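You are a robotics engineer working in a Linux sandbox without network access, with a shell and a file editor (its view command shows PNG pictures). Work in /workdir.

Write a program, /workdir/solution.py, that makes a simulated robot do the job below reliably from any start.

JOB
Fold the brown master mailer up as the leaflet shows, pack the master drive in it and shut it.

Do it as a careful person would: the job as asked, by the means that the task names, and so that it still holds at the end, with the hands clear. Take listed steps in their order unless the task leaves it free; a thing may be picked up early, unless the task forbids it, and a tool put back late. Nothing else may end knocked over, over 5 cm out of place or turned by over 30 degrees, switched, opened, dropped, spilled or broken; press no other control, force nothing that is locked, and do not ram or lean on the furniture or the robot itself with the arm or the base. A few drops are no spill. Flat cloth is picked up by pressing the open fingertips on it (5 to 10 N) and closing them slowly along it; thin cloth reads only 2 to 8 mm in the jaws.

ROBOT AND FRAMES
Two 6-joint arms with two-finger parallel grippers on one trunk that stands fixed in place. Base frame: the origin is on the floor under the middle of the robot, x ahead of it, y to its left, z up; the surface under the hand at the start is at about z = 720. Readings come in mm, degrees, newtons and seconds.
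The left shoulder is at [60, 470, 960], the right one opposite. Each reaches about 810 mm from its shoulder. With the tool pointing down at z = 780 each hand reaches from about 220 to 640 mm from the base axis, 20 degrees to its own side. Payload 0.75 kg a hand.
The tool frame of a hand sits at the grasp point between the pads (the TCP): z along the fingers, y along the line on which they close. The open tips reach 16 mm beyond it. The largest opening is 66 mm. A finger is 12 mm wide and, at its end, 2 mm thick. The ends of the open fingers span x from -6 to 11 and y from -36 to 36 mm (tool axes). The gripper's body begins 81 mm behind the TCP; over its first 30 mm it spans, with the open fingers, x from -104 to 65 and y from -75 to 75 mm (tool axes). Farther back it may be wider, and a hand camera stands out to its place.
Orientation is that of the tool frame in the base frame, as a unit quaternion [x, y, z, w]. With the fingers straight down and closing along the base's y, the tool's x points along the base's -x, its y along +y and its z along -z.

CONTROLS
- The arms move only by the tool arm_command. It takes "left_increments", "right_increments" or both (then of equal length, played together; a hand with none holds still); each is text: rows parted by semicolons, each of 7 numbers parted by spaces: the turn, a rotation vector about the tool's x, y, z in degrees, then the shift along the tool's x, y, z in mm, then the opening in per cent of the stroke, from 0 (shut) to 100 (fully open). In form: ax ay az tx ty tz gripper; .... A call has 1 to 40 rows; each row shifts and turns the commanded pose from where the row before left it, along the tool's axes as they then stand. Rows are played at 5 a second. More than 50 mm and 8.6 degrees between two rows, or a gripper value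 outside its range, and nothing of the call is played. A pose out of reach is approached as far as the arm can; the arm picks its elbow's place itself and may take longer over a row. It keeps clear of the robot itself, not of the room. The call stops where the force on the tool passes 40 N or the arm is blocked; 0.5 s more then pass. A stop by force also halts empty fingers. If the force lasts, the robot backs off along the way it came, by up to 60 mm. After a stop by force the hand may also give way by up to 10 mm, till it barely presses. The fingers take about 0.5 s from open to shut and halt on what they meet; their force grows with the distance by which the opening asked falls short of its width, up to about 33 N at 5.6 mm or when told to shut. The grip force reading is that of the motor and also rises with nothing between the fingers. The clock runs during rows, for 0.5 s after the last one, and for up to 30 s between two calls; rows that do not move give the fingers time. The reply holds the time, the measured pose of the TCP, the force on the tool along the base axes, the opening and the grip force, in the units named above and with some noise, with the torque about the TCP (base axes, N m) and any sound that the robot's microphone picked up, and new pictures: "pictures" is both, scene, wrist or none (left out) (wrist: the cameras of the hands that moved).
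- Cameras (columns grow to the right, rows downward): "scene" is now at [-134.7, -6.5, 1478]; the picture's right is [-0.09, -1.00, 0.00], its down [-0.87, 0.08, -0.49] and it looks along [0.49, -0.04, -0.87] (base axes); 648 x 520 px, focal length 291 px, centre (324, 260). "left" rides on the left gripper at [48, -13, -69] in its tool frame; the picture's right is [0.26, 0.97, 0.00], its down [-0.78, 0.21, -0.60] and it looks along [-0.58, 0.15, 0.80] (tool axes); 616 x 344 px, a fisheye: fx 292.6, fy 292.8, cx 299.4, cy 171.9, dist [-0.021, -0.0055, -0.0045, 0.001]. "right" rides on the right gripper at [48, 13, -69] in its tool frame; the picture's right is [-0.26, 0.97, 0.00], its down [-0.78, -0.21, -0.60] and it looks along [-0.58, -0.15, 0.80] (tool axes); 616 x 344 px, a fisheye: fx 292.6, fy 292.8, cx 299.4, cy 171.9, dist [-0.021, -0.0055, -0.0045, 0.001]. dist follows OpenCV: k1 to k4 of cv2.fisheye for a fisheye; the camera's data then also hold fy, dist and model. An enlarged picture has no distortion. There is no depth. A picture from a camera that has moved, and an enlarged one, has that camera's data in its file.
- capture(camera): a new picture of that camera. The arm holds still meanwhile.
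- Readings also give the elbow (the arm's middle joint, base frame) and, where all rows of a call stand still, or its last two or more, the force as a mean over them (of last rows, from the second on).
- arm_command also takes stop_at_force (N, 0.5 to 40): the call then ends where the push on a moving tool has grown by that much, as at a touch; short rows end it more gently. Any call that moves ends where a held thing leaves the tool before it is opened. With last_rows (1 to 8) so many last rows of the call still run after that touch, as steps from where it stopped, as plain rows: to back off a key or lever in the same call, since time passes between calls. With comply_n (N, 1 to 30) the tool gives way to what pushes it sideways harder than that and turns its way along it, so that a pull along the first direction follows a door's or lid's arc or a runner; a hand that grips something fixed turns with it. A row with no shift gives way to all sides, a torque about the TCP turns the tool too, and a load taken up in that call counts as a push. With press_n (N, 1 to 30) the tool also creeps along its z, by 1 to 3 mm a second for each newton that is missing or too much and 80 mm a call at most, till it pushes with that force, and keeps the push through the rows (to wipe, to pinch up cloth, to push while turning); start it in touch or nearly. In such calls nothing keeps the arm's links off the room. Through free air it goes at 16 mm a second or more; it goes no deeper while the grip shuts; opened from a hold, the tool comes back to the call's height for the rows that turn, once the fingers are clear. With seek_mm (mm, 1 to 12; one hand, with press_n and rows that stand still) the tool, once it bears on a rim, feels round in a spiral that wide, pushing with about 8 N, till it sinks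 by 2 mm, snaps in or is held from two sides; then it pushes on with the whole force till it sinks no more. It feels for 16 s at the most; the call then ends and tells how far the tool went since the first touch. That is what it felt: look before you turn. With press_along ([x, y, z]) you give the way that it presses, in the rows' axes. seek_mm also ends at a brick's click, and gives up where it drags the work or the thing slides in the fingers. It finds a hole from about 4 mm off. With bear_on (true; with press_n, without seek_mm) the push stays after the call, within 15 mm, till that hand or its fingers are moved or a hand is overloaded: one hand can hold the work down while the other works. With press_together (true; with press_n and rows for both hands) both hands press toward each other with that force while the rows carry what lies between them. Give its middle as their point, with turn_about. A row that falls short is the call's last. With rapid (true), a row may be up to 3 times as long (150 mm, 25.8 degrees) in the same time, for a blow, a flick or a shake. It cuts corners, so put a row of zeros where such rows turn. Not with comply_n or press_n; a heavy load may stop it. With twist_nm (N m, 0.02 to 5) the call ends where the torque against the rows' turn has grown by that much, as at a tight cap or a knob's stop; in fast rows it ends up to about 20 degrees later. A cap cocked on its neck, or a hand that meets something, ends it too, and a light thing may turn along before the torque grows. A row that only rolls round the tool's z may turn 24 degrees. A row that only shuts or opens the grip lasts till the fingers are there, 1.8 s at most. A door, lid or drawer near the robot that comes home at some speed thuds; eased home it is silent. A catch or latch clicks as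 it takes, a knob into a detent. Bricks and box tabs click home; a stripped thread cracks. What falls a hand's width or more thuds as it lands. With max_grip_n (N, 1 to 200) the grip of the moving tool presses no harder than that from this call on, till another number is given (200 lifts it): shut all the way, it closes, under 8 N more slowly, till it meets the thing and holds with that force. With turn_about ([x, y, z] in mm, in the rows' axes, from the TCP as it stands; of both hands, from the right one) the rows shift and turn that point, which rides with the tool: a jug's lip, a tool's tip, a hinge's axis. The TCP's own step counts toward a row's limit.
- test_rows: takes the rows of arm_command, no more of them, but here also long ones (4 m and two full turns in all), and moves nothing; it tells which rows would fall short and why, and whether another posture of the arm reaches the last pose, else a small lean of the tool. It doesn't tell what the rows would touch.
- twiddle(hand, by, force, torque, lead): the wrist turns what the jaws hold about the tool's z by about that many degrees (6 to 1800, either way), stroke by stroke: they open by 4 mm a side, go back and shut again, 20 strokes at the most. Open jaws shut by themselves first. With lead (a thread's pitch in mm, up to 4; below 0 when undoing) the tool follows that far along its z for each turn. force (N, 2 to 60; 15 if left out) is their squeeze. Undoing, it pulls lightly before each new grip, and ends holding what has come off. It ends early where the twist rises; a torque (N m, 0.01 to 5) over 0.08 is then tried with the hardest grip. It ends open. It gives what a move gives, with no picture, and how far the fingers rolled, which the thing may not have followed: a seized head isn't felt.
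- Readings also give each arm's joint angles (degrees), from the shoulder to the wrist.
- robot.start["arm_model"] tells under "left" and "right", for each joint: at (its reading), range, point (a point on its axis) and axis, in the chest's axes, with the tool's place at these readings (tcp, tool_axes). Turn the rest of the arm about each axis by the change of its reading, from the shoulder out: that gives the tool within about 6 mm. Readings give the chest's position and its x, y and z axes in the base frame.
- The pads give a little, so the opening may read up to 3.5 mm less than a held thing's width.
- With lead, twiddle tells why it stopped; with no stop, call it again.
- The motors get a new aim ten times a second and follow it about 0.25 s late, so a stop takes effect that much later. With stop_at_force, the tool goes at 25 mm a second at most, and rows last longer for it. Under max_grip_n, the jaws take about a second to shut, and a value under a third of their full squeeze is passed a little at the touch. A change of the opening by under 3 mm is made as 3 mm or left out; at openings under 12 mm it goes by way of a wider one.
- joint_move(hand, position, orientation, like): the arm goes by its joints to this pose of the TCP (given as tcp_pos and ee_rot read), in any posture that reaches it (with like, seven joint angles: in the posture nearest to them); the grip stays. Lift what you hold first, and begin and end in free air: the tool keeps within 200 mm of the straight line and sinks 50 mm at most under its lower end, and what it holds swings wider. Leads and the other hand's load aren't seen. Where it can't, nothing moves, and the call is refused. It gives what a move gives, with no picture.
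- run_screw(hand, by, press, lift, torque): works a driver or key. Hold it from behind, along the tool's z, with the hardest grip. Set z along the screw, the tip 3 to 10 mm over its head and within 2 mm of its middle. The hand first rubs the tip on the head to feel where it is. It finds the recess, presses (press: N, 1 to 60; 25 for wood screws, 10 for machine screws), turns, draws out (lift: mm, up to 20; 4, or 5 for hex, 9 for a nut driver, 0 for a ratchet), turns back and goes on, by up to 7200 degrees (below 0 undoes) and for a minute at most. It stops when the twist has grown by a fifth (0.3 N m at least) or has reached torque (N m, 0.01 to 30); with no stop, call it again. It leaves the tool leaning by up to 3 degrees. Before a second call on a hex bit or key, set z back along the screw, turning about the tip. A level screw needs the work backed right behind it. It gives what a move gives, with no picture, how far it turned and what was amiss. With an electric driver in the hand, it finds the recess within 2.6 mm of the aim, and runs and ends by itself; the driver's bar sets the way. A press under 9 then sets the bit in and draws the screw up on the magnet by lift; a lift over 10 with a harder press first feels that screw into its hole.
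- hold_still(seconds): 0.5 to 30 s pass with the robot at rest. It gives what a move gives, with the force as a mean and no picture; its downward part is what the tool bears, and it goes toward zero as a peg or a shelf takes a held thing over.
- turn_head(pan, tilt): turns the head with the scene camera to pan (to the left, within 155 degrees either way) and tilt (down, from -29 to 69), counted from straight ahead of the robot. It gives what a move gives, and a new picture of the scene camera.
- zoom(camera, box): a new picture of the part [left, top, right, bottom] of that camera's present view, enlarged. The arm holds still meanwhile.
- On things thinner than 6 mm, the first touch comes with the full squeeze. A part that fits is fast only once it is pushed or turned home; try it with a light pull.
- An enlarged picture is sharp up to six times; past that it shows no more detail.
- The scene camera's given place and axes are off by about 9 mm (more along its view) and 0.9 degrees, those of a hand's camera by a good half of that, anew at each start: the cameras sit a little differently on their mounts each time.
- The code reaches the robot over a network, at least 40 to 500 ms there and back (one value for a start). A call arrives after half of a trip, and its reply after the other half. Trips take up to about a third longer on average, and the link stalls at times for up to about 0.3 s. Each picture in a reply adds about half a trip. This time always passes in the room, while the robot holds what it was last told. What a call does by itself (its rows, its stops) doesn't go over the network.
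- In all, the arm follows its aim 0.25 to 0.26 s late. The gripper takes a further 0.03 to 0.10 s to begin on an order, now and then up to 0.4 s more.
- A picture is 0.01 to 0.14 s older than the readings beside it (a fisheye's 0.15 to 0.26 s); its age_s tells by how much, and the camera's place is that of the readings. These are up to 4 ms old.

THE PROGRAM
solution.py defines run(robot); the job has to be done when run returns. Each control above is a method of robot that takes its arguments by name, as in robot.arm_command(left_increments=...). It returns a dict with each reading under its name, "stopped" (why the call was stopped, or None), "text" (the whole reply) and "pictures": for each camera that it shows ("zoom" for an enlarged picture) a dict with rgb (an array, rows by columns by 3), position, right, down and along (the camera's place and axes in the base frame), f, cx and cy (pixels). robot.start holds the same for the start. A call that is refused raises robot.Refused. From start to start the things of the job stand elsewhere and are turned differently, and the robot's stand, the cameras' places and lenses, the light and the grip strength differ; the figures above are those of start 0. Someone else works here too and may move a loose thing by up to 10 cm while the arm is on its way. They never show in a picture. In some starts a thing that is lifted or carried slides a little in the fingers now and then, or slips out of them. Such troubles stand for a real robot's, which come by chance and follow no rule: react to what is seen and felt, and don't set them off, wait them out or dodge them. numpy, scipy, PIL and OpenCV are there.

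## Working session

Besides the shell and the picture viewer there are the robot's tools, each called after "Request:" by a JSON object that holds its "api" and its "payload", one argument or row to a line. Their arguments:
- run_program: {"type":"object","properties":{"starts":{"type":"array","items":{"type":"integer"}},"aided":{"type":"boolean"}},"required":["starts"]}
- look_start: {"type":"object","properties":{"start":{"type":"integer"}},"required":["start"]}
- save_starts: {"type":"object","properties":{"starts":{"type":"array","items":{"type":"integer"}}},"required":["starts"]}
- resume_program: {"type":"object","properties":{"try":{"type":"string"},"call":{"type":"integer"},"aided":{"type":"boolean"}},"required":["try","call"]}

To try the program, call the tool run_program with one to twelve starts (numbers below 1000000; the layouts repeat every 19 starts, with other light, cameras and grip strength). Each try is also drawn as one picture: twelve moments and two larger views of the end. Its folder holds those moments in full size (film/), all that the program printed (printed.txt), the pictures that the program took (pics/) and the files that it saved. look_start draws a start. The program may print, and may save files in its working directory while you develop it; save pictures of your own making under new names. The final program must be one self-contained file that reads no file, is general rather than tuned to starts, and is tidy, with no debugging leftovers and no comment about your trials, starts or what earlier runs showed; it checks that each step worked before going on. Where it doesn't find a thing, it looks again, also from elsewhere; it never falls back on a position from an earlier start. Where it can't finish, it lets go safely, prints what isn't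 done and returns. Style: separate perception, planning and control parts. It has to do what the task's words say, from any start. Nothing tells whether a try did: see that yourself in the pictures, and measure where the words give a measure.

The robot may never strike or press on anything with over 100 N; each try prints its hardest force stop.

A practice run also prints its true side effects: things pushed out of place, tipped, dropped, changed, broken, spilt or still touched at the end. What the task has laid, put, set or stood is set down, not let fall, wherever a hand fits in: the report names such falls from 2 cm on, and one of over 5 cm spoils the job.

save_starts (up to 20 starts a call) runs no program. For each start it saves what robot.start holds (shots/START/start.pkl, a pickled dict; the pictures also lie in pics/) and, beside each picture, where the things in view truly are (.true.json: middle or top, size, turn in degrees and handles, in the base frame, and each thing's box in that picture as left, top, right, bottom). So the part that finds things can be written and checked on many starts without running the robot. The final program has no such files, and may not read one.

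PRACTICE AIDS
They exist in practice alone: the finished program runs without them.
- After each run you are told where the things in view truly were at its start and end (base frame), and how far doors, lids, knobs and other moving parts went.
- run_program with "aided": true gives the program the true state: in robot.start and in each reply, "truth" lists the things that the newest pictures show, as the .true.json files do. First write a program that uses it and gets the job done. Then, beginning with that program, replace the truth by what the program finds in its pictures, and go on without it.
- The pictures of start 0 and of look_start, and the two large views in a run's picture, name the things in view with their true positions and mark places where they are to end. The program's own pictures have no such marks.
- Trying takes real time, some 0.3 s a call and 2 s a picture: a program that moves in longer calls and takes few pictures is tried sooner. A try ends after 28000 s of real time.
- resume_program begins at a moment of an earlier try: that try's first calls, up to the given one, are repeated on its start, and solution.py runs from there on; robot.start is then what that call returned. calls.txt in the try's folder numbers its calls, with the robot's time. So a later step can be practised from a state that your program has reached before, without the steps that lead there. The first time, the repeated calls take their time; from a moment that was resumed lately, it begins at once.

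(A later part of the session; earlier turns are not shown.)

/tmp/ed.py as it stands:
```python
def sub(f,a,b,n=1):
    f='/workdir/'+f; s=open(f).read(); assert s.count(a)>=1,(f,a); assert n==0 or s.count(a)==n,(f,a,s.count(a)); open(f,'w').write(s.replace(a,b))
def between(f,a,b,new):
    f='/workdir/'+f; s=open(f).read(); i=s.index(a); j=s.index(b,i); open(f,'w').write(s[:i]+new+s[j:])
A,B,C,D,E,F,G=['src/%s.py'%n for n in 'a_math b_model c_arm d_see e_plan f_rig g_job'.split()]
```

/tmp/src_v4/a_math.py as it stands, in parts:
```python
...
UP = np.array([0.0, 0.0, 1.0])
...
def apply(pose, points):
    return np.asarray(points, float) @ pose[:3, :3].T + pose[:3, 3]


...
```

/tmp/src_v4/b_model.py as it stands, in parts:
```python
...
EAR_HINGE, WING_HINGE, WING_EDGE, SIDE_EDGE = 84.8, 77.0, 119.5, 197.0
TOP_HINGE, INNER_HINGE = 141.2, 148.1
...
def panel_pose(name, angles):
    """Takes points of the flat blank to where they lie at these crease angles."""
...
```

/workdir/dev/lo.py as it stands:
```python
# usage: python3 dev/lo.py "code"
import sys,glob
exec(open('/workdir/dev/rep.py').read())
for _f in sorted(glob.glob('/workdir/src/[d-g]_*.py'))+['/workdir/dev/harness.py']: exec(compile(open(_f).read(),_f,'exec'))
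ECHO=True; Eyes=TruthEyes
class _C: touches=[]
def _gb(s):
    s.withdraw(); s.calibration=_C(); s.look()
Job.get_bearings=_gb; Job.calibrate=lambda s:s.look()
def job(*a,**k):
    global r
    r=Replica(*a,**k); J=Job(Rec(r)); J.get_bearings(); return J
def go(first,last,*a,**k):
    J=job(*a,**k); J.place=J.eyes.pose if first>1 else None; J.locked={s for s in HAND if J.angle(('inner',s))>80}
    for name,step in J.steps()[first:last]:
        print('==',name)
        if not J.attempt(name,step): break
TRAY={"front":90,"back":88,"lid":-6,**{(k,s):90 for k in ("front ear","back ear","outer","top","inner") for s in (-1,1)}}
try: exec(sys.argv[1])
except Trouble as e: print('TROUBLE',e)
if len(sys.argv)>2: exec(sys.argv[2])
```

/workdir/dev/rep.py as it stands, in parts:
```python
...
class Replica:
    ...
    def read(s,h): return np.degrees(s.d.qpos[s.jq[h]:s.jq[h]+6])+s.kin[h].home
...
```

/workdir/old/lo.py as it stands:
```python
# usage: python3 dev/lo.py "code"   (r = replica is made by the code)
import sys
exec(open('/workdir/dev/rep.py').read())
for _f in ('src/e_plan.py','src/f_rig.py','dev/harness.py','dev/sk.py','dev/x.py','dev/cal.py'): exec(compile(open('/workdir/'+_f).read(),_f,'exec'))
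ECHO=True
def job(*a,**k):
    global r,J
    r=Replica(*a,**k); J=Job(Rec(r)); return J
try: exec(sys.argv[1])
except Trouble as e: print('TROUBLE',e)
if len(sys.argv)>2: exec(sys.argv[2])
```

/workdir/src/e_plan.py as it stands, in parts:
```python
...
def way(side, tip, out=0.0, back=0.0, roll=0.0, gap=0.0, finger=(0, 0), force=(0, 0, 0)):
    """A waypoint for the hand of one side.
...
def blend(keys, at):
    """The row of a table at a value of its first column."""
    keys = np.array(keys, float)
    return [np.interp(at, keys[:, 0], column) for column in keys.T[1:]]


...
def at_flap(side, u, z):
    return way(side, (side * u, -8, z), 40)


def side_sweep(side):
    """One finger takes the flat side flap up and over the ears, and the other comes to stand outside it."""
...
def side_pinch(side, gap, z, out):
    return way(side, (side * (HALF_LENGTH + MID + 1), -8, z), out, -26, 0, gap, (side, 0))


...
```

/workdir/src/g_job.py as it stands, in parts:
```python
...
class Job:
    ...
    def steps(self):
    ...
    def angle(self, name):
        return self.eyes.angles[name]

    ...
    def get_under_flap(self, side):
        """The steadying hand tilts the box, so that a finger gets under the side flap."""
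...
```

```bash
cd /workdir; cat > /tmp/e2.py <<'EOF'
exec(open('/tmp/ed.py').read())
between(E,"def side_sweep(side):","def side_roll",'''def side_sweep(side, start):
    """One finger takes the side flap up and over the ears, and the other comes to stand outside it.

    A flap that does not start flat has been curled by an earlier try, and is pushed close to its wall.
    """
    keys = [(0, 12, 10, 31, 40, 0, 0, 1), (1, 27, 14, 31, 30, 0, 0, 2), (2, 52, 20, 31, 14, -8, 0, 2.5),
            (3, 80, 24, 31, 5, -24, 0, 3), (4, 96, 31, 31, 8, -26, 64, 3), (5, 96, 41, 31, 15, -26, 64, 2)]
    if start > 10:
        keys = [(0, start - 14, 20, 22, 40, 0, 0, 0), (1, start, 34, 12, 30, 0, 0, 1), (2, 60, 36, 12, 14, -8, 0, 2),
                (3, 80, 38, 12, 5, -24, 0, 3), (4, 96, 38, 14, 10, -26, 64, 2), (5, 96, 42, 22, 15, -26, 54, 2)]
    path = []
    for stage in steps(0, 5, 0.25):
        outer, roll, reach, out, back, gap, force = blend(keys, stage)
        pose = panel_pose(("inner", side), {("outer", side): outer, ("top", side): roll, ("inner", side): roll})
        if outer + 2 * roll < 95 and start <= 10:
            tip = apply(pose, (side * SIDE_EDGE, -8, 0)) - 18 * UP
        else:
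            tip = apply(pose, (side * (INNER_HINGE + reach), -8, -1))
        path.append(way(side, tip, out, back, 0, gap, (-side, 0), pose[:3, 2] * force))
    return path


''')
between(G,"            if self.angle(outer) < 75:\n                rig.go(side, at_flap","            else:\n                rig.go(side, side_pinch(side, 56",'''            if self.angle(outer) < 75:
                rig.go(side, at_flap(side, SIDE_EDGE + 12, 70), at_flap(side, SIDE_EDGE + 12, 9))
                if self.angle(outer) <= 10:
                    self.get_under_flap(side)
                rig.go(side, *side_sweep(side, self.angle(outer)), speed=28)
''')
EOF
python3 /tmp/e2.py
(python3 dev/lo.py "exec(open('/tmp/sw.py').read())
for s in range(4): trial(s,ang0={('outer',1):28,('top',1):16,('inner',1):70})
for s in range(2): trial(s,ang0={('outer',1):18,('top',1):18,('inner',1):20})
" > /tmp/m1.txt 2>&1 & python3 dev/lo.py "exec(open('/tmp/sw.py').read())
for s in range(3): trial(s,ang0={('outer',1):40,('top',1):5,('inner',1):54})
for s in range(2): trial(s,LEFT,ang0={('outer',-1):40,('top',-1):35,('inner',-1):35})
say=_s; trial(3,verbose=True,ang0={('outer',1):28,('top',1):16,('inner',1):70})" > /tmp/m2.txt 2>&1; wait); cut -c1-200 /tmp/m1.txt /tmp/m2.txt | grep -v "capt\|join\|withdraw\|steady"
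```

```text
0 a move was stopped ( B88 160: [54. 28. 78.] 180: [60. 42. 78.] 200: None ears max [ 90. 124.] peak 43
1 the tabs have not cl B87 160: [57. 27. 76.] 180: [ 31.  47. 102.] 200: None ears max [93. 98.] peak 18
2 the tabs have not cl B86 160: [54. 28. 78.] 180: [ 31.  47. 102.] 200: None ears max [92. 99.] peak 31
3 the tabs have not cl B85 160: [57. 27. 76.] 180: [ 31.  47. 101.] 200: None ears max [93. 98.] peak 25
0 ok B88 160: [89. 40. 32.] 180: [91. 50. 40.] 200: [90. 59. 51.] ears max [90. 90.] peak 27
1 ok B87 160: [89. 40. 32.] 180: [91. 49. 41.] 200: [91. 58. 52.] ears max [90. 92.] peak 22
0 ok B88 160: [75. 21. 64.] 180: [88. 24. 68.] 200: [90. 33. 77.] ears max [90. 90.] peak 23
1 ok B87 160: [71. 23. 66.] 180: [80. 27. 73.] 200: [91. 33. 77.] ears max [90. 92.] peak 18
2 ok B86 160: [74. 21. 65.] 180: [85. 25. 70.] 200: [91. 34. 77.] ears max [90. 90.] peak 30
0 ok B89 160: [71. 48. 41.] 180: [80. 53. 47.] 200: [90. 57. 54.] ears max [90. 90.] peak 10
1 ok B89 160: [72. 48. 41.] 180: [78. 54. 48.] 200: [88. 59. 53.] ears max [90. 90.] peak 10
9 14 side_wall |r 209 -8 9 e 0 0 -0 F 0 0 0 o-1 
10 23 side_wall (386 49 -92) rfe=90 ro=31 rt=47 ri=94 |r 62 -8 58 e 6 0 -3 F -5 3 -6 o54 R.f+/r inner:2 R.f-/r inner:7
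11 26 side_wall rbe=93 rt=52 ri=106 |r 93 -5 36 e 2 4 1 F 0 -1 -3 o42 
12 27 slide (378 49 -90) ro=29 ri=103 |l -41 -59 33 e -2 1 -1 F 1 0 0 o3 |r 94 -6 38 e 1 5 3 F -1 -1 -2 o42 
13 28 slide (378 50 -89) |l -41 -59 33 e -2 1 -1 F 0 -1 -1 o3 
14 32 seat_tabs (375 48 -89) rfe=86 ro=18 rt=45 ri=99 |r 89 -6 36 e -2 2 6 F -3 1 -6 o5 L.f+/front:22 L.f-/front:16 R.f+/r front ear:39 R.f-/r front ear:38
15 35 seat_tabs (375 50 -89) rfe=82 ro=20 rt=26 ri=76 |r 92 -6 37 e -1 3 7 F -3 2 -7 o6 
16 41 seat_tabs (375 49 -89) rfe=89 rt=23 ri=75 |r 88 -9 34 e -4 0 4 F 0 0 -3 o6 
17 43 seat_tabs (377 51 -89) rfe=85 |r 90 -9 35 e -3 2 5 F -1 1 -3 o7 
18 48 seat_tabs (377 46 -90 t2) F=86 |r 188 -32 130 e 0 0 0 F 0 0 0 o-1 R.f+/front:3 L.cam/R.rail:21
3 the tabs have not cl B85 160: [57. 27. 76.] 180: [ 31.  47. 101.] 200: None ears max [93. 98.] peak 25
```

```bash
cd /workdir; ls; wc -l src/*.py; cat dev/mk.sh; cat src/g_job.py
```

```text
__pycache__
dev
old
pics
runs
shots
solution.py
src
start0
  122 src/a_math.py
   81 src/b_model.py
   93 src/c_arm.py
  438 src/d_see.py
  361 src/e_plan.py
  157 src/f_rig.py
  546 src/g_job.py
 1798 total
#!/bin/bash
# mk.sh ["extra code"] [try call]
cd /workdir
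{ cat src/[a-g]_*.py dev/harness.py; echo "$1"
[ -n "$2" ] && echo "RESUME=('$2',$3)"; } > solution.py
python3 -m py_compile solution.py


# ======================================================================
# Control: the job
# ======================================================================


class Job:
    """Each step starts from what the camera shows and ends with a check, so that it can be tried again."""

    TRIES = 3

    def __init__(self, robot):
        self.rig = Rig(robot)
        self.eyes = Eyes(robot, self.rig.solids)
        self.mishaps = Trouble, robot.Refused
        self.calibration = None
        self.place = None  # where the mailer is being worked on
        self.grip = None  # the hand that steadies the box, and the wall that it holds
        self.locked = set()  # the sides whose tabs have clicked

    def steps(self):
        return [
            ("finding the mailer and the hands", self.get_bearings),
            ("laying the blank out", self.lay_out),
            ("raising the back wall", self.back_wall),
            ("raising the front wall", self.front_wall),
            ("folding the left ears in", lambda: self.ears(LEFT)),
            ("folding the right ears in", lambda: self.ears(RIGHT)),
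            ("rolling the right side wall in", lambda: self.side_wall(RIGHT)),
            ("rolling the left side wall in", lambda: self.side_wall(LEFT)),
            ("folding the left wing", lambda: self.wing(LEFT)),
            ("folding the right wing", lambda: self.wing(RIGHT)),
            ("folding the tuck flap", self.tuck),
            ("packing the drive", self.pack),
            ("shutting the lid", self.shut),
        ]

    def attempt(self, name, step):
        for tried in range(self.TRIES):
            try:
                if tried and self.place is not None:
                    self.look()
                self.bring_back()
                step()
                return True
            except self.mishaps as trouble:
                print(f"{name}: {trouble}")
                self.free_hands()
        return False

    # ---- Shared moves

    def look(self):
        self.eyes.look()
        self.rig.work = self.eyes.pose

    def look_again(self):
        """Just before a touch: the mailer has to be where it was."""
        before = self.eyes.pose
        self.look()
        require(near(before, self.eyes.pose, 15, 8), "the mailer has moved")

    def angle(self, name):
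        return self.eyes.angles[name]

    @property
    def lid(self):
        """The lid's angle from upright."""
        return self.angle("back") + self.angle("lid") - 90

    @property
    def models(self):
        return {side: arm.model for side, arm in self.rig.arms.items()}

    def withdraw(self, *sides):
        self.rig.swing({side: out_of_sight(side).seen_from(inverse(self.rig.work)) for side in sides or HAND})

    def free_hands(self):
        """From anywhere: stop pressing, let go, draw back along the fingers and move away."""
        rig = self.rig
        self.grip, rig.work = None, BENCH

        def draw_back(side):
            here, opening = rig.way(side).but(), rig.opening(side)
            loose = here.but(gap=min(STROKE, max(here.gap, opening + 24))) if opening > 1 else here
            rig.go(side, here, loose, loose, speed=60)
            rig.go(side, loose.but(back=50), speed=60)

        def rise(side):
            here = rig.way(side)
            rig.go(side, here.but(by=(side * max(0, 150 - side * here.tip[0]), 0, max(0, 150 - here.tip[2]))))

        for side, move in itertools.product(HAND, (draw_back, rise, self.withdraw)):
            try:
                move(side)
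            except self.mishaps as trouble:
                print(f"clearing the {HAND[side]} hand: {trouble}")

    def hold(self, spot, side, force):
        self.rig.go(side, spot.but(by=18 * UP))
        self.rig.go(side, spot, spot.pressing(force), speed=30)

    def unhold(self, side):
        here = self.rig.way(side)
        self.rig.go(side, here.but(), here.but(by=5 * UP), here.but(by=20 * UP))

    def steady(self, side, wall="front"):
        """Have the box held by a wall."""
        rig = self.rig
        if self.grip == (side, wall):
            return
        self.let_go()
        far, close, grip = wall_grip(side, wall)
        rig.swing({side: far, -side: parked(-side)})
        self.look_again()
        rig.go(side, close, grip, grip.but(gap=0), grip.but(gap=0), grip.but(gap=0).pressing(5), speed=80)
        self.grip = side, wall
        require(rig.opening(side) > 1, "the fingers missed the wall")
        self.look()

    def let_go(self):
        if self.grip:
            side = self.grip[0]
            here = self.rig.way(side).but()
            far, close, grip = wall_grip(*self.grip)
            self.grip = None
            self.rig.go(side, here, here.but(gap=36), here.but(gap=36),
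                        *[here.but(by=spot.tip - grip.tip, gap=36) for spot in (close, far)])

    def slide(self, goal, *sides):
        """Slide the mailer to another place on the table, with the hands as they are on it."""
        held = {side: [self.rig.way(side).but()] for side in sides}
        self.rig.work = goal
        self.rig.together(held, speed=45)
        self.eyes.pose = self.place = goal
        if self.grip:
            self.rig.go(self.grip[0], self.rig.way(self.grip[0]).pressing(5))

    def bring_back(self):
        """If the mailer has been pushed well off its place, slide it back by its flat side flaps or by a wall."""
        if self.place is None or near(self.place, self.eyes.pose, 25, 8):
            return
        self.let_go()
        self.withdraw()
        if self.angle(("outer", RIGHT)) < 20:
            self.drag(self.place)
        else:
            side = LEFT if self.eyes.pose[1, 3] > self.place[1, 3] - 30 else RIGHT
            self.steady(side, "side" if side in self.locked else "front")
            self.slide(self.place, side)
            self.let_go()
        self.withdraw()
        self.look()
        require(near(self.place, self.eyes.pose, 25, 8), "the mailer is not back in its place")

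    # ---- Finding and laying out

    def get_bearings(self):
        rig, eyes = self.rig, self.eyes
        rig.work = np.eye(4)
        self.withdraw()
        eyes.survey()
        self.calibration = Calibration({side: arm.nominal for side, arm in rig.arms.items()}, eyes.camera.pose)
        for spots in zip(*map(showing_fingers, HAND)):
            rig.swing(dict(zip(HAND, spots)))
            view = eyes.picture((spots[0].tip + spots[1].tip) / 2 + 15 * UP, 175)
            self.calibration.sights += [(side, rig.joints(side), view) for side in HAND]
        self.withdraw()
        self.calibration.fit(26)
        self.calibrate()
        eyes.note_surroundings()

    def calibrate(self):
        fit = self.calibration
        require(fit.fit(7) >= 5, "the fingertips are not clearly seen")
        for side, arm in self.rig.arms.items():
            arm.correct(fit.offsets(fit.x, side))
        self.eyes.move_camera(fit.camera_move(fit.x))
        self.look()

    def lay_out(self):
        """Put the drive aside if it is in the way, and slide the blank to where both hands can fold it."""
        rig, eyes = self.rig, self.eyes
        self.look()
        goal = flat_place(eyes.pose)
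        if not is_aside(eyes.find_drive(), eyes.pose, goal):
            self.carry_drive(place_aside(eyes.pose, goal, eyes.crowding))
            require(is_aside(eyes.find_drive(), eyes.pose, goal), "the drive is still in the way")
            self.look()
        self.drag(goal)
        self.feel_card({LEFT: on_card(LEFT, -98, 168, 36), RIGHT: on_card(RIGHT, 60, 150, 38, -10, 90)})
        rig.together({side: [rig.way(side).but(), rig.way(side).but(by=60 * UP)] for side in HAND})
        self.calibrate()
        self.place = goal

    def feel_card(self, spots):
        """Press on the flat card, which also tells how high the fingertips truly are."""
        rig = self.rig
        rig.swing({side: spot.but(by=70 * UP) for side, spot in spots.items()})
        self.look_again()
        rig.together({side: [spot.but(by=15 * UP)] for side, spot in spots.items()})
        rig.together({side: [spot, spot.pressing(8), spot.pressing(8)] for side, spot in spots.items()}, speed=30)
        self.calibration.touches += [(side, rig.joints(side), TABLE_Z + CARD - 1) for side in spots]

    def drag(self, goal):
        rig, eyes = self.rig, self.eyes
        for _ in range(3):
            paths = plan_drag(self.models, eyes.pose, goal, self.angle("back") < 20)
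            self.feel_card({side: path[0].seen_from(inverse(rig.work)) for side, path in paths.items()})
            rig.work = np.eye(4)
            paths = {side: [spot.but(by=(rig.tip(side)[2] - spot.tip[2]) * UP) for spot in path]
                     for side, path in paths.items()}
            rig.together({side: dragging(path, 9) for side, path in paths.items()}, speed=60)
            rig.together({side: [path[-1].pressing(force) for force in (6, 4, 2, 1, 0)] + [path[-1].but(by=5 * UP)]
                          for side, path in paths.items()}, speed=20)
            rig.together({side: [path[-1].but(by=70 * UP)] for side, path in paths.items()})
            eyes.pose = goal
            self.look()
            if near(goal, eyes.pose, 8, 3):
                break
        require(near(goal, eyes.pose, 16, 6), "the blank does not follow the fingers")

    def carry_drive(self, goal, route=()):
        """Carry the drive to a goal, low over the table; `route` holds the shifts from the goal to pass on the way."""
        rig, eyes = self.rig, self.eyes
        drive = eyes.find_drive()
        pick, path, place = plan_carry(self.models[RIGHT], drive, goal, route, eyes.crowding,
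                                       np.vstack(mailer_solids(eyes.pose, eyes.angles)))
        rig.work = np.eye(4)
        rig.swing({RIGHT: pick.but(by=110 * UP)})
        rig.go(RIGHT, pick.but(by=45 * UP))
        seen = eyes.drive_near(drive)
        require(seen is not None and near(drive, seen, 4, 5), "the drive has moved")
        self.grip_drive(pick)
        try:
            self.set_down(path, place)
        except self.mishaps:
            if self.holds_drive():
                self.set_down([rig.way(RIGHT).but(by=20 * UP), pick.but(by=(WALL + 32) * UP), path[0]], pick)
            raise
        self.withdraw(RIGHT)

    def grip_drive(self, pick):
        """The jaws are barely wider than the drive: where a finger lands on it, try a little to either side."""
        rig = self.rig
        for aside in (0, 5, -5):
            spot = pick.but(by=aside * pick.pose[:3, 1])
            rig.go(RIGHT, spot.but(by=28 * UP), spot, speed=60)
            if rig.tip(RIGHT)[2] < spot.tip[2] + 4:
                rig.go(RIGHT, spot.but(gap=0), spot.but(gap=0))
                break
        require(self.holds_drive(), "the fingers missed the drive")

    def holds_drive(self):
        return 46 < self.rig.opening(RIGHT) < 57 and self.rig.way(RIGHT).gap == 0

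    def set_down(self, path, place):
        rig = self.rig
        rig.go(RIGHT, *[spot.but(gap=0) for spot in path], speed=100)
        require(self.holds_drive(), "the drive has slipped out of the fingers")
        rig.go(RIGHT, place.but(gap=0), place.but(gap=0).pressing(4), speed=20)
        rig.go(RIGHT, *[place.but(by=z * UP, gap=gap) for z, gap in ((0, 62), (0, 62), (25, 62), (62, 50), (105, 50))],
               speed=80)

    # ---- Folding the tray

    def back_wall(self):
        rig, eyes = self.rig, self.eyes
        holder = on_card(RIGHT, 62, -23, 41, -8, 87)
        if self.angle("back") < 20:
            self.pry_wing()
            rig.go(LEFT, beside_wing(10, 25), *round_to_wing())
            self.unhold(RIGHT)
            self.hold(holder, RIGHT, 16)
            self.look()
            rig.go(LEFT, under_wing(-122, 3), under_wing(-96, 3), speed=40)
            pinch = wing_pinch(4, 3)
            rig.go(LEFT, *[rig.way(LEFT).towards(pinch, part) for part in steps(0.125, 1, 0.125)], pinch, pinch)
        else:
            pinch = wing_pinch(self.angle("back"), self.angle("lid"))
            rig.swing({LEFT: pinch.but(back=60, gap=STROKE), RIGHT: holder.but(by=(30, -20, 90))})
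            self.look_again()
            self.hold(holder, RIGHT, 16)
            rig.go(LEFT, pinch.but(gap=STROKE), pinch, pinch, speed=60)
        require(rig.opening(LEFT) > 1, "the fingers missed the wing")
        eyes.expect({"back": 47, "lid": 5, WING: 30})
        rig.go(LEFT, *[wing_pinch(angle, push=2) for angle in steps(self.angle("back") + 8, 85, 7)],
               *[wing_pinch(angle, 0) for angle in steps(80, 50, 10)], speed=70)
        self.unhold(RIGHT)
        self.look()
        self.slide(folding_place(self.place, eyes.crowding), LEFT, RIGHT)
        self.look()
        self.crease_back()
        self.crease_front()

    def pry_wing(self):
        rig = self.rig
        holder = on_card(RIGHT, 58, 170, 42, -15, 90)
        rig.swing({LEFT: beside_wing(8, 100), RIGHT: holder.but(by=100 * UP)})
        self.look_again()
        self.hold(holder, RIGHT, 19)
        self.look()
        holder = rig.way(RIGHT)
        for _ in range(3):
            if self.angle(WING) >= 18:
                break
            rig.go(LEFT, beside_wing(7, 40), beside_wing(7, 15))
            rig.go(LEFT, beside_wing(7, 0), beside_wing(7, -1).pressing(5), speed=25)
            floor = rig.tip(LEFT)[2]
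            first = prying(floor, 32, 0.5)
            self.eyes.expect({WING: 32})
            for path in (first + [first[-1].but(), beside_wing(3, 16), beside_wing(5, floor + 2)],
                         prying(floor, 54, 2)):
                path = rig.spread(LEFT, path, 18)
                rig.together({LEFT: path, RIGHT: [holder.but(force=holder.force - spot.force * (0.6, 0.6, 0))
                                                  for spot in path]})
            rig.go(LEFT, rig.way(LEFT).but(), beside_wing(14, 30))
            self.look()
        require(self.angle(WING) >= 18, "the wing does not lift")

    def crease_back(self):
        """Fold the back wall well past upright, so that it springs back to upright, and straighten the lid on it."""
        rig = self.rig
        self.hold(on_card(RIGHT, 106, -86, 42, -15), RIGHT, 20)
        self.eyes.expect({"back": 82, "lid": -3, WING: 2, (EAR[BACK], LEFT): -12, (EAR[BACK], RIGHT): -12})
        rig.go(LEFT, *[wing_pinch(angle, 8, push=3.5) for angle in steps(60, 155, 7)], speed=70)
        rig.wait(8)
        rig.go(LEFT, *[wing_pinch(angle, 0) for angle in steps(155, 92, 10)],
               *[wing_pinch(92, -angle, 0, angle / 9) for angle in steps(0, 42, 7)], wing_pinch(92, -8, 0), speed=70)
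        self.unhold(RIGHT)
        require(rig.opening(LEFT) > 1, "the wing slipped out of the fingers")
        self.look()

    def crease_front(self):
        """Tip the blank over the pinned front wall, which then stands off the table for a finger to get under."""
        rig = self.rig
        self.hold(on_card(RIGHT, 63, -73, 44, -18), RIGHT, 20)
        self.eyes.expect({"front": 20})
        rig.go(LEFT, *[tipped_forward(angle, 3) for angle in steps(0, 60, 6)], speed=60)
        rig.wait(2)
        rig.go(LEFT, *[tipped_forward(angle) for angle in steps(60, 22, 8)], speed=80)
        rig.go(LEFT, tipped_forward(22).but(gap=40), tipped_forward(22).but(gap=40, back=50))
        here = rig.way(RIGHT)
        rig.go(RIGHT, here.but(), here.but(by=14 * UP), speed=12)
        rig.go(RIGHT, here.but(by=(10, 0, 50)), way(RIGHT, (135, -60, 70), 45, -10))
        self.look()
        require(self.angle("back") > 65, "the back wall does not stay up")
        require(self.angle("front") > 10, "the front wall does not lift")

    def front_wall(self):
        rig = self.rig
        holder = on_card(RIGHT, 110, 9, 40)
        rig.swing({LEFT: way(LEFT, (-100, -50, 130), 10, -10, -80, STROKE), RIGHT: holder.but(by=(25, -30, 66))})
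        self.look_again()
        self.hold(holder, RIGHT, 20)
        self.look()
        self.eyes.expect({"front": 87, (EAR[FRONT], LEFT): -9, (EAR[FRONT], RIGHT): -9})
        rig.go(LEFT, before_front(110).but(by=(0, 10, 0)), before_front(75), before_front(5), speed=160)
        rig.go(LEFT, *[front_push(angle, np.interp(angle, (8, 30, 120, 150), (0, 4, 6, 10)))
                       for angle in steps(8, 148, 8)], speed=40)
        rig.wait(8)
        rig.go(LEFT, *[front_push(angle, max(0, (angle - 90) / 9)) for angle in steps(145, 75, 10)],
               front_push(75).but(by=(0, -5, 60)), speed=60)
        self.unhold(RIGHT)
        rig.go(LEFT, rig.way(LEFT).but(by=(-170, 0, 30)), speed=200)
        self.look()
        self.eyes.measure_by_edge("front")
        require(self.angle("front") > 65, "the front wall does not stay up")

    def ears(self, side):
        rig, eyes = self.rig, self.eyes
        self.steady(-side)
        for end in (FRONT, BACK):
            name = EAR[end], side
            if end == FRONT:
                eyes.measure_by_edge(name)
            if self.angle(name) > 60:
                continue
            eyes.expect({name: 85, "back": min(self.angle("back"), 74 if end == BACK else 90)})
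            rig.go(side, before_ear(side, end, 75), before_ear(side, end, 30), speed=150)
            last = ear_push(side, end, 168).but(force=(0, 3 * end, 0))
            rig.go(side, *[ear_push(side, end, angle) for angle in steps(-25, 160, 10)], last, last, last, speed=70)
            rig.go(side, *[ear_push(side, end, angle) for angle in steps(160, 70, 15)],
                   ear_push(side, end, 70, 70, 45), way(side, (side * 160, 0, 85), 50))
            self.look()
            if end == FRONT:
                eyes.measure_by_edge(name)
            require(self.angle(name) > 60, f"the {EAR[end]} does not stay in")

    def side_wall(self, side):
        rig, outer = self.rig, ("outer", side)
        if side not in self.locked:
            self.steady(-side)
            if self.angle("back") < 80:
                self.right_back_wall(side)
            clicks = rig.clicks
            self.eyes.expect({(name, side): 90 for name in ("outer", "top", "inner")})
            if self.angle(outer) < 75:
                rig.go(side, at_flap(side, SIDE_EDGE + 12, 70), at_flap(side, SIDE_EDGE + 12, 9))
                if self.angle(outer) <= 10:
                    self.get_under_flap(side)
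                rig.go(side, *side_sweep(side, self.angle(outer)), speed=28)
            else:
                rig.go(side, side_pinch(side, 56, 100, 15), side_pinch(side, 56, 46, 15), speed=60)
            rig.go(side, *side_roll(side), speed=28)
            if side == RIGHT:
                self.slide(TRAY_PLACE, LEFT, RIGHT)
            self.seat_tabs(side, clicks)
            self.look()
        require(side in self.locked, "the tabs have not clicked into their slots")
        require(self.angle(outer) > 70, "the side wall does not stay up")

    def right_back_wall(self, side):
        """Folding the ears has bent the back wall outward; it has to be upright before they are locked in."""
        rig, lid = self.rig, self.angle("lid")
        self.eyes.expect({"back": 88})
        rig.go(side, behind_lid(side, 85, lid, 160), behind_lid(side, 60, lid, 150), behind_lid(side, 60, lid),
               speed=150)
        rig.go(side, behind_lid(side, 80, lid), behind_lid(side, 95, lid), speed=50)
        rig.go(side, behind_lid(side, 80, lid), behind_lid(side, 80, lid, 170), speed=150)
        self.look()

    def get_under_flap(self, side):
        """The steadying hand tilts the box, so that a finger gets under the side flap."""
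        rig = self.rig
        held = rig.way(-side)
        rig.go(-side, tilted(held, side, 0), tilted(held, side, 10), speed=30)
        rig.go(side, at_flap(side, SIDE_EDGE - 18, 9), speed=60)
        rig.together({-side: rig.spread(-side, [tilted(held, side, 0), held], 12),
                      side: rig.spread(side, [at_flap(side, SIDE_EDGE - 20, 16)], 8)})

    def seat_tabs(self, side, clicks):
        """Pinch the double wall and rock the hand till the tabs click; if they do not, roll the flap in afresh."""
        rig = self.rig
        pinch = [side_pinch(side, gap, z, 6) for gap, z in ((40, 30), (28, 31), (16, 32), (0, 32), (0, 32))]
        afresh = [side_pinch(side, 40, 34, 6), side_pinch(side, 44, 47, 12), *side_roll(side), *pinch]
        for before, up, down in ((pinch, 12, -14), ([], 10, -18), (afresh, 12, -14), ([], 10, -18)):
            rig.go(side, *before, *[side_pinch(side, 0, 31, up)] * 2, *[side_pinch(side, 0, 30, down)] * 2, speed=22)
            if rig.clicks > clicks:
                self.locked.add(side)
                break
        loose = rig.way(side).but(gap=30)
        rig.go(side, loose, loose, loose.but(back=60), loose.but(by=(side * 80, 0, 20), back=60), parked(side))

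    # ---- The lid and the drive

    def wing(self, side):
        """Fold a wing by hand, then squeeze it flat against the lid so that it stays at a right angle."""
        rig, eyes, name = self.rig, self.eyes, ("wing", side)
        self.steady(-side, "front" if side == LEFT else "side")
        if side == RIGHT:
            self.slide(LID_PLACE, LEFT)
            self.look()

        def at(u, gap, fold=0.0, back=0.0):
            return at_wing(side, eyes.angles, u, gap, fold).but(back=back)

        rig.swing({side: at(50, STROKE, back=60)})
        start = self.angle(name)
        if start < 46:
            eyes.expect({name: 57})
            rig.go(side, at(22, STROKE, start, 40), at(22, STROKE, start), at(22, 0, start), at(22, 0, start), speed=90)
            require(rig.opening(side) > 1, "the fingers missed the wing")
            rig.go(side, *[at(22, 0, angle) for angle in steps(start, 108, 8)], *[at(22, 0, 108)] * 8, speed=90)
            rig.go(side, *[at(22, 0, angle) for angle in steps(108, 60, 10)], at(22, 30, 60), at(22, 30, 60, 50),
                   at(55, 56, back=60))
            self.look()
        eyes.expect({name: 100})
        rig.go(side, at(45, 56))
        rig.go(side, at(10, 56), at(-14, 56), at(-22, 46), at(-24, 24), speed=40)
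        rig.go(side, at(-24, 0), at(-24, 0))
        rig.wait(2)
        rig.go(side, at(-24, 24), at(-20, 40), at(10, 46), at(55, 56, back=30), speed=60)
        self.look()
        require(self.angle(name) > 80, "the wing does not stay folded")

    def tuck(self):
        rig = self.rig
        self.steady(LEFT, "side")
        lid, tuck = self.lid, self.angle("tuck")
        out = tuck_lean(self.models[RIGHT], self.eyes.pose, lid, tuck)

        def folding(start, end, step):
            return [tuck_pinch(*blend([(0, *start), (1, *end)], part), out) for part in steps(0, 1, step)]

        astride, loose = tuck_pinch(lid, tuck, out, STROKE), tuck_pinch(-45, 68, out, 40)
        rig.swing({RIGHT: astride.but(by=(60, 0, 0), back=50)})
        rig.go(RIGHT, astride.but(back=40), astride, astride.but(gap=0), astride.but(gap=0), speed=80)
        require(rig.opening(RIGHT) > 1, "the fingers missed the tuck flap")
        self.eyes.expect({"lid": -43, "tuck": 67})
        rig.go(RIGHT, *folding((lid, tuck), (-80, 120), 0.08), speed=70)
        rig.wait(4)
        rig.go(RIGHT, *folding((-80, 120), (-45, 68), 0.2), loose, loose.but(back=60), speed=70)
        rig.go(RIGHT, loose.but(by=(110, -30, 20), back=60))
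        self.look()
        require(self.angle("tuck") > 48, "the tuck flap does not stay folded")

    def pack(self):
        eyes = self.eyes
        self.let_go()
        self.withdraw()
        self.look()
        if not eyes.drive_is_inside():
            self.carry_drive(eyes.pose @ shift(0, 1, CARD), OVER_THE_WALL)
            self.look()
            require(eyes.drive_is_inside(), "the drive is not in the box")

    def shut(self):
        """The right hand brings the lid down and tucks its flap in, while the left one backs the box."""
        rig, eyes = self.rig, self.eyes
        lid, tuck = min(self.lid, 25), self.angle("tuck")
        path = lowering_lid(lid, tuck)
        ready = path[0].but(by=18 * np.array([0, cosd(lid + tuck), sind(lid + tuck)]))
        rig.swing({RIGHT: ready.but(by=(130, -40, 10))})
        self.look_again()
        eyes.expect({"lid": 45, "tuck": 93})
        rig.go(RIGHT, ready.but(by=(70, 0, 10)), ready)
        rig.go(RIGHT, *path, speed=50)
        rig.swing({LEFT: behind_box(15, 90, -170)})
        self.look()
        eyes.expect({"lid": 90, "tuck": 90, ("wing", LEFT): 92, ("wing", RIGHT): 92})
        rig.go(LEFT, behind_box(26, 70, -100), behind_box(26, 30), behind_box(24, 10))
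        rig.go(LEFT, behind_box(12, 8), behind_box(12, 3), behind_box(12, 3).pressing(14), speed=25)
        rig.go(RIGHT, *[lid_span(*angles, force=(0, 4, -3)) for angles in [(52, 116)] * 5 + [(62, 116), (71, 114)]],
               speed=20)
        rig.go(RIGHT, on_lid(73, -4, 5), on_lid(80, 8, 7), on_lid(89, 10, 9), speed=20)
        rig.wait(4)
        rig.go(RIGHT, on_lid(90, 10).but(by=5 * UP), speed=20)
        here = rig.way(LEFT)
        rig.together({RIGHT: [on_lid(90, 10).but(by=70 * UP), on_lid(90, 0).but(by=(170, 0, 90))],
                      LEFT: [here.but(by=by) for by in ((0, 0, 0), (0, 15, 10), (0, 20, 80), (-170, 0, 110))]})
        self.withdraw()
        rig.wait(3)
        self.look()
        require(self.lid > 75 and eyes.top_is_even(), "the lid does not stay shut")


def run(robot):
    job = Job(robot)
    todo = job.steps()
    for done, (name, step) in enumerate(todo):
        if not job.attempt(name, step):
            print("Not done: " + ", ".join(name for name, _ in todo[done:]))
            return
    print("The mailer is folded, packed and shut.")
```

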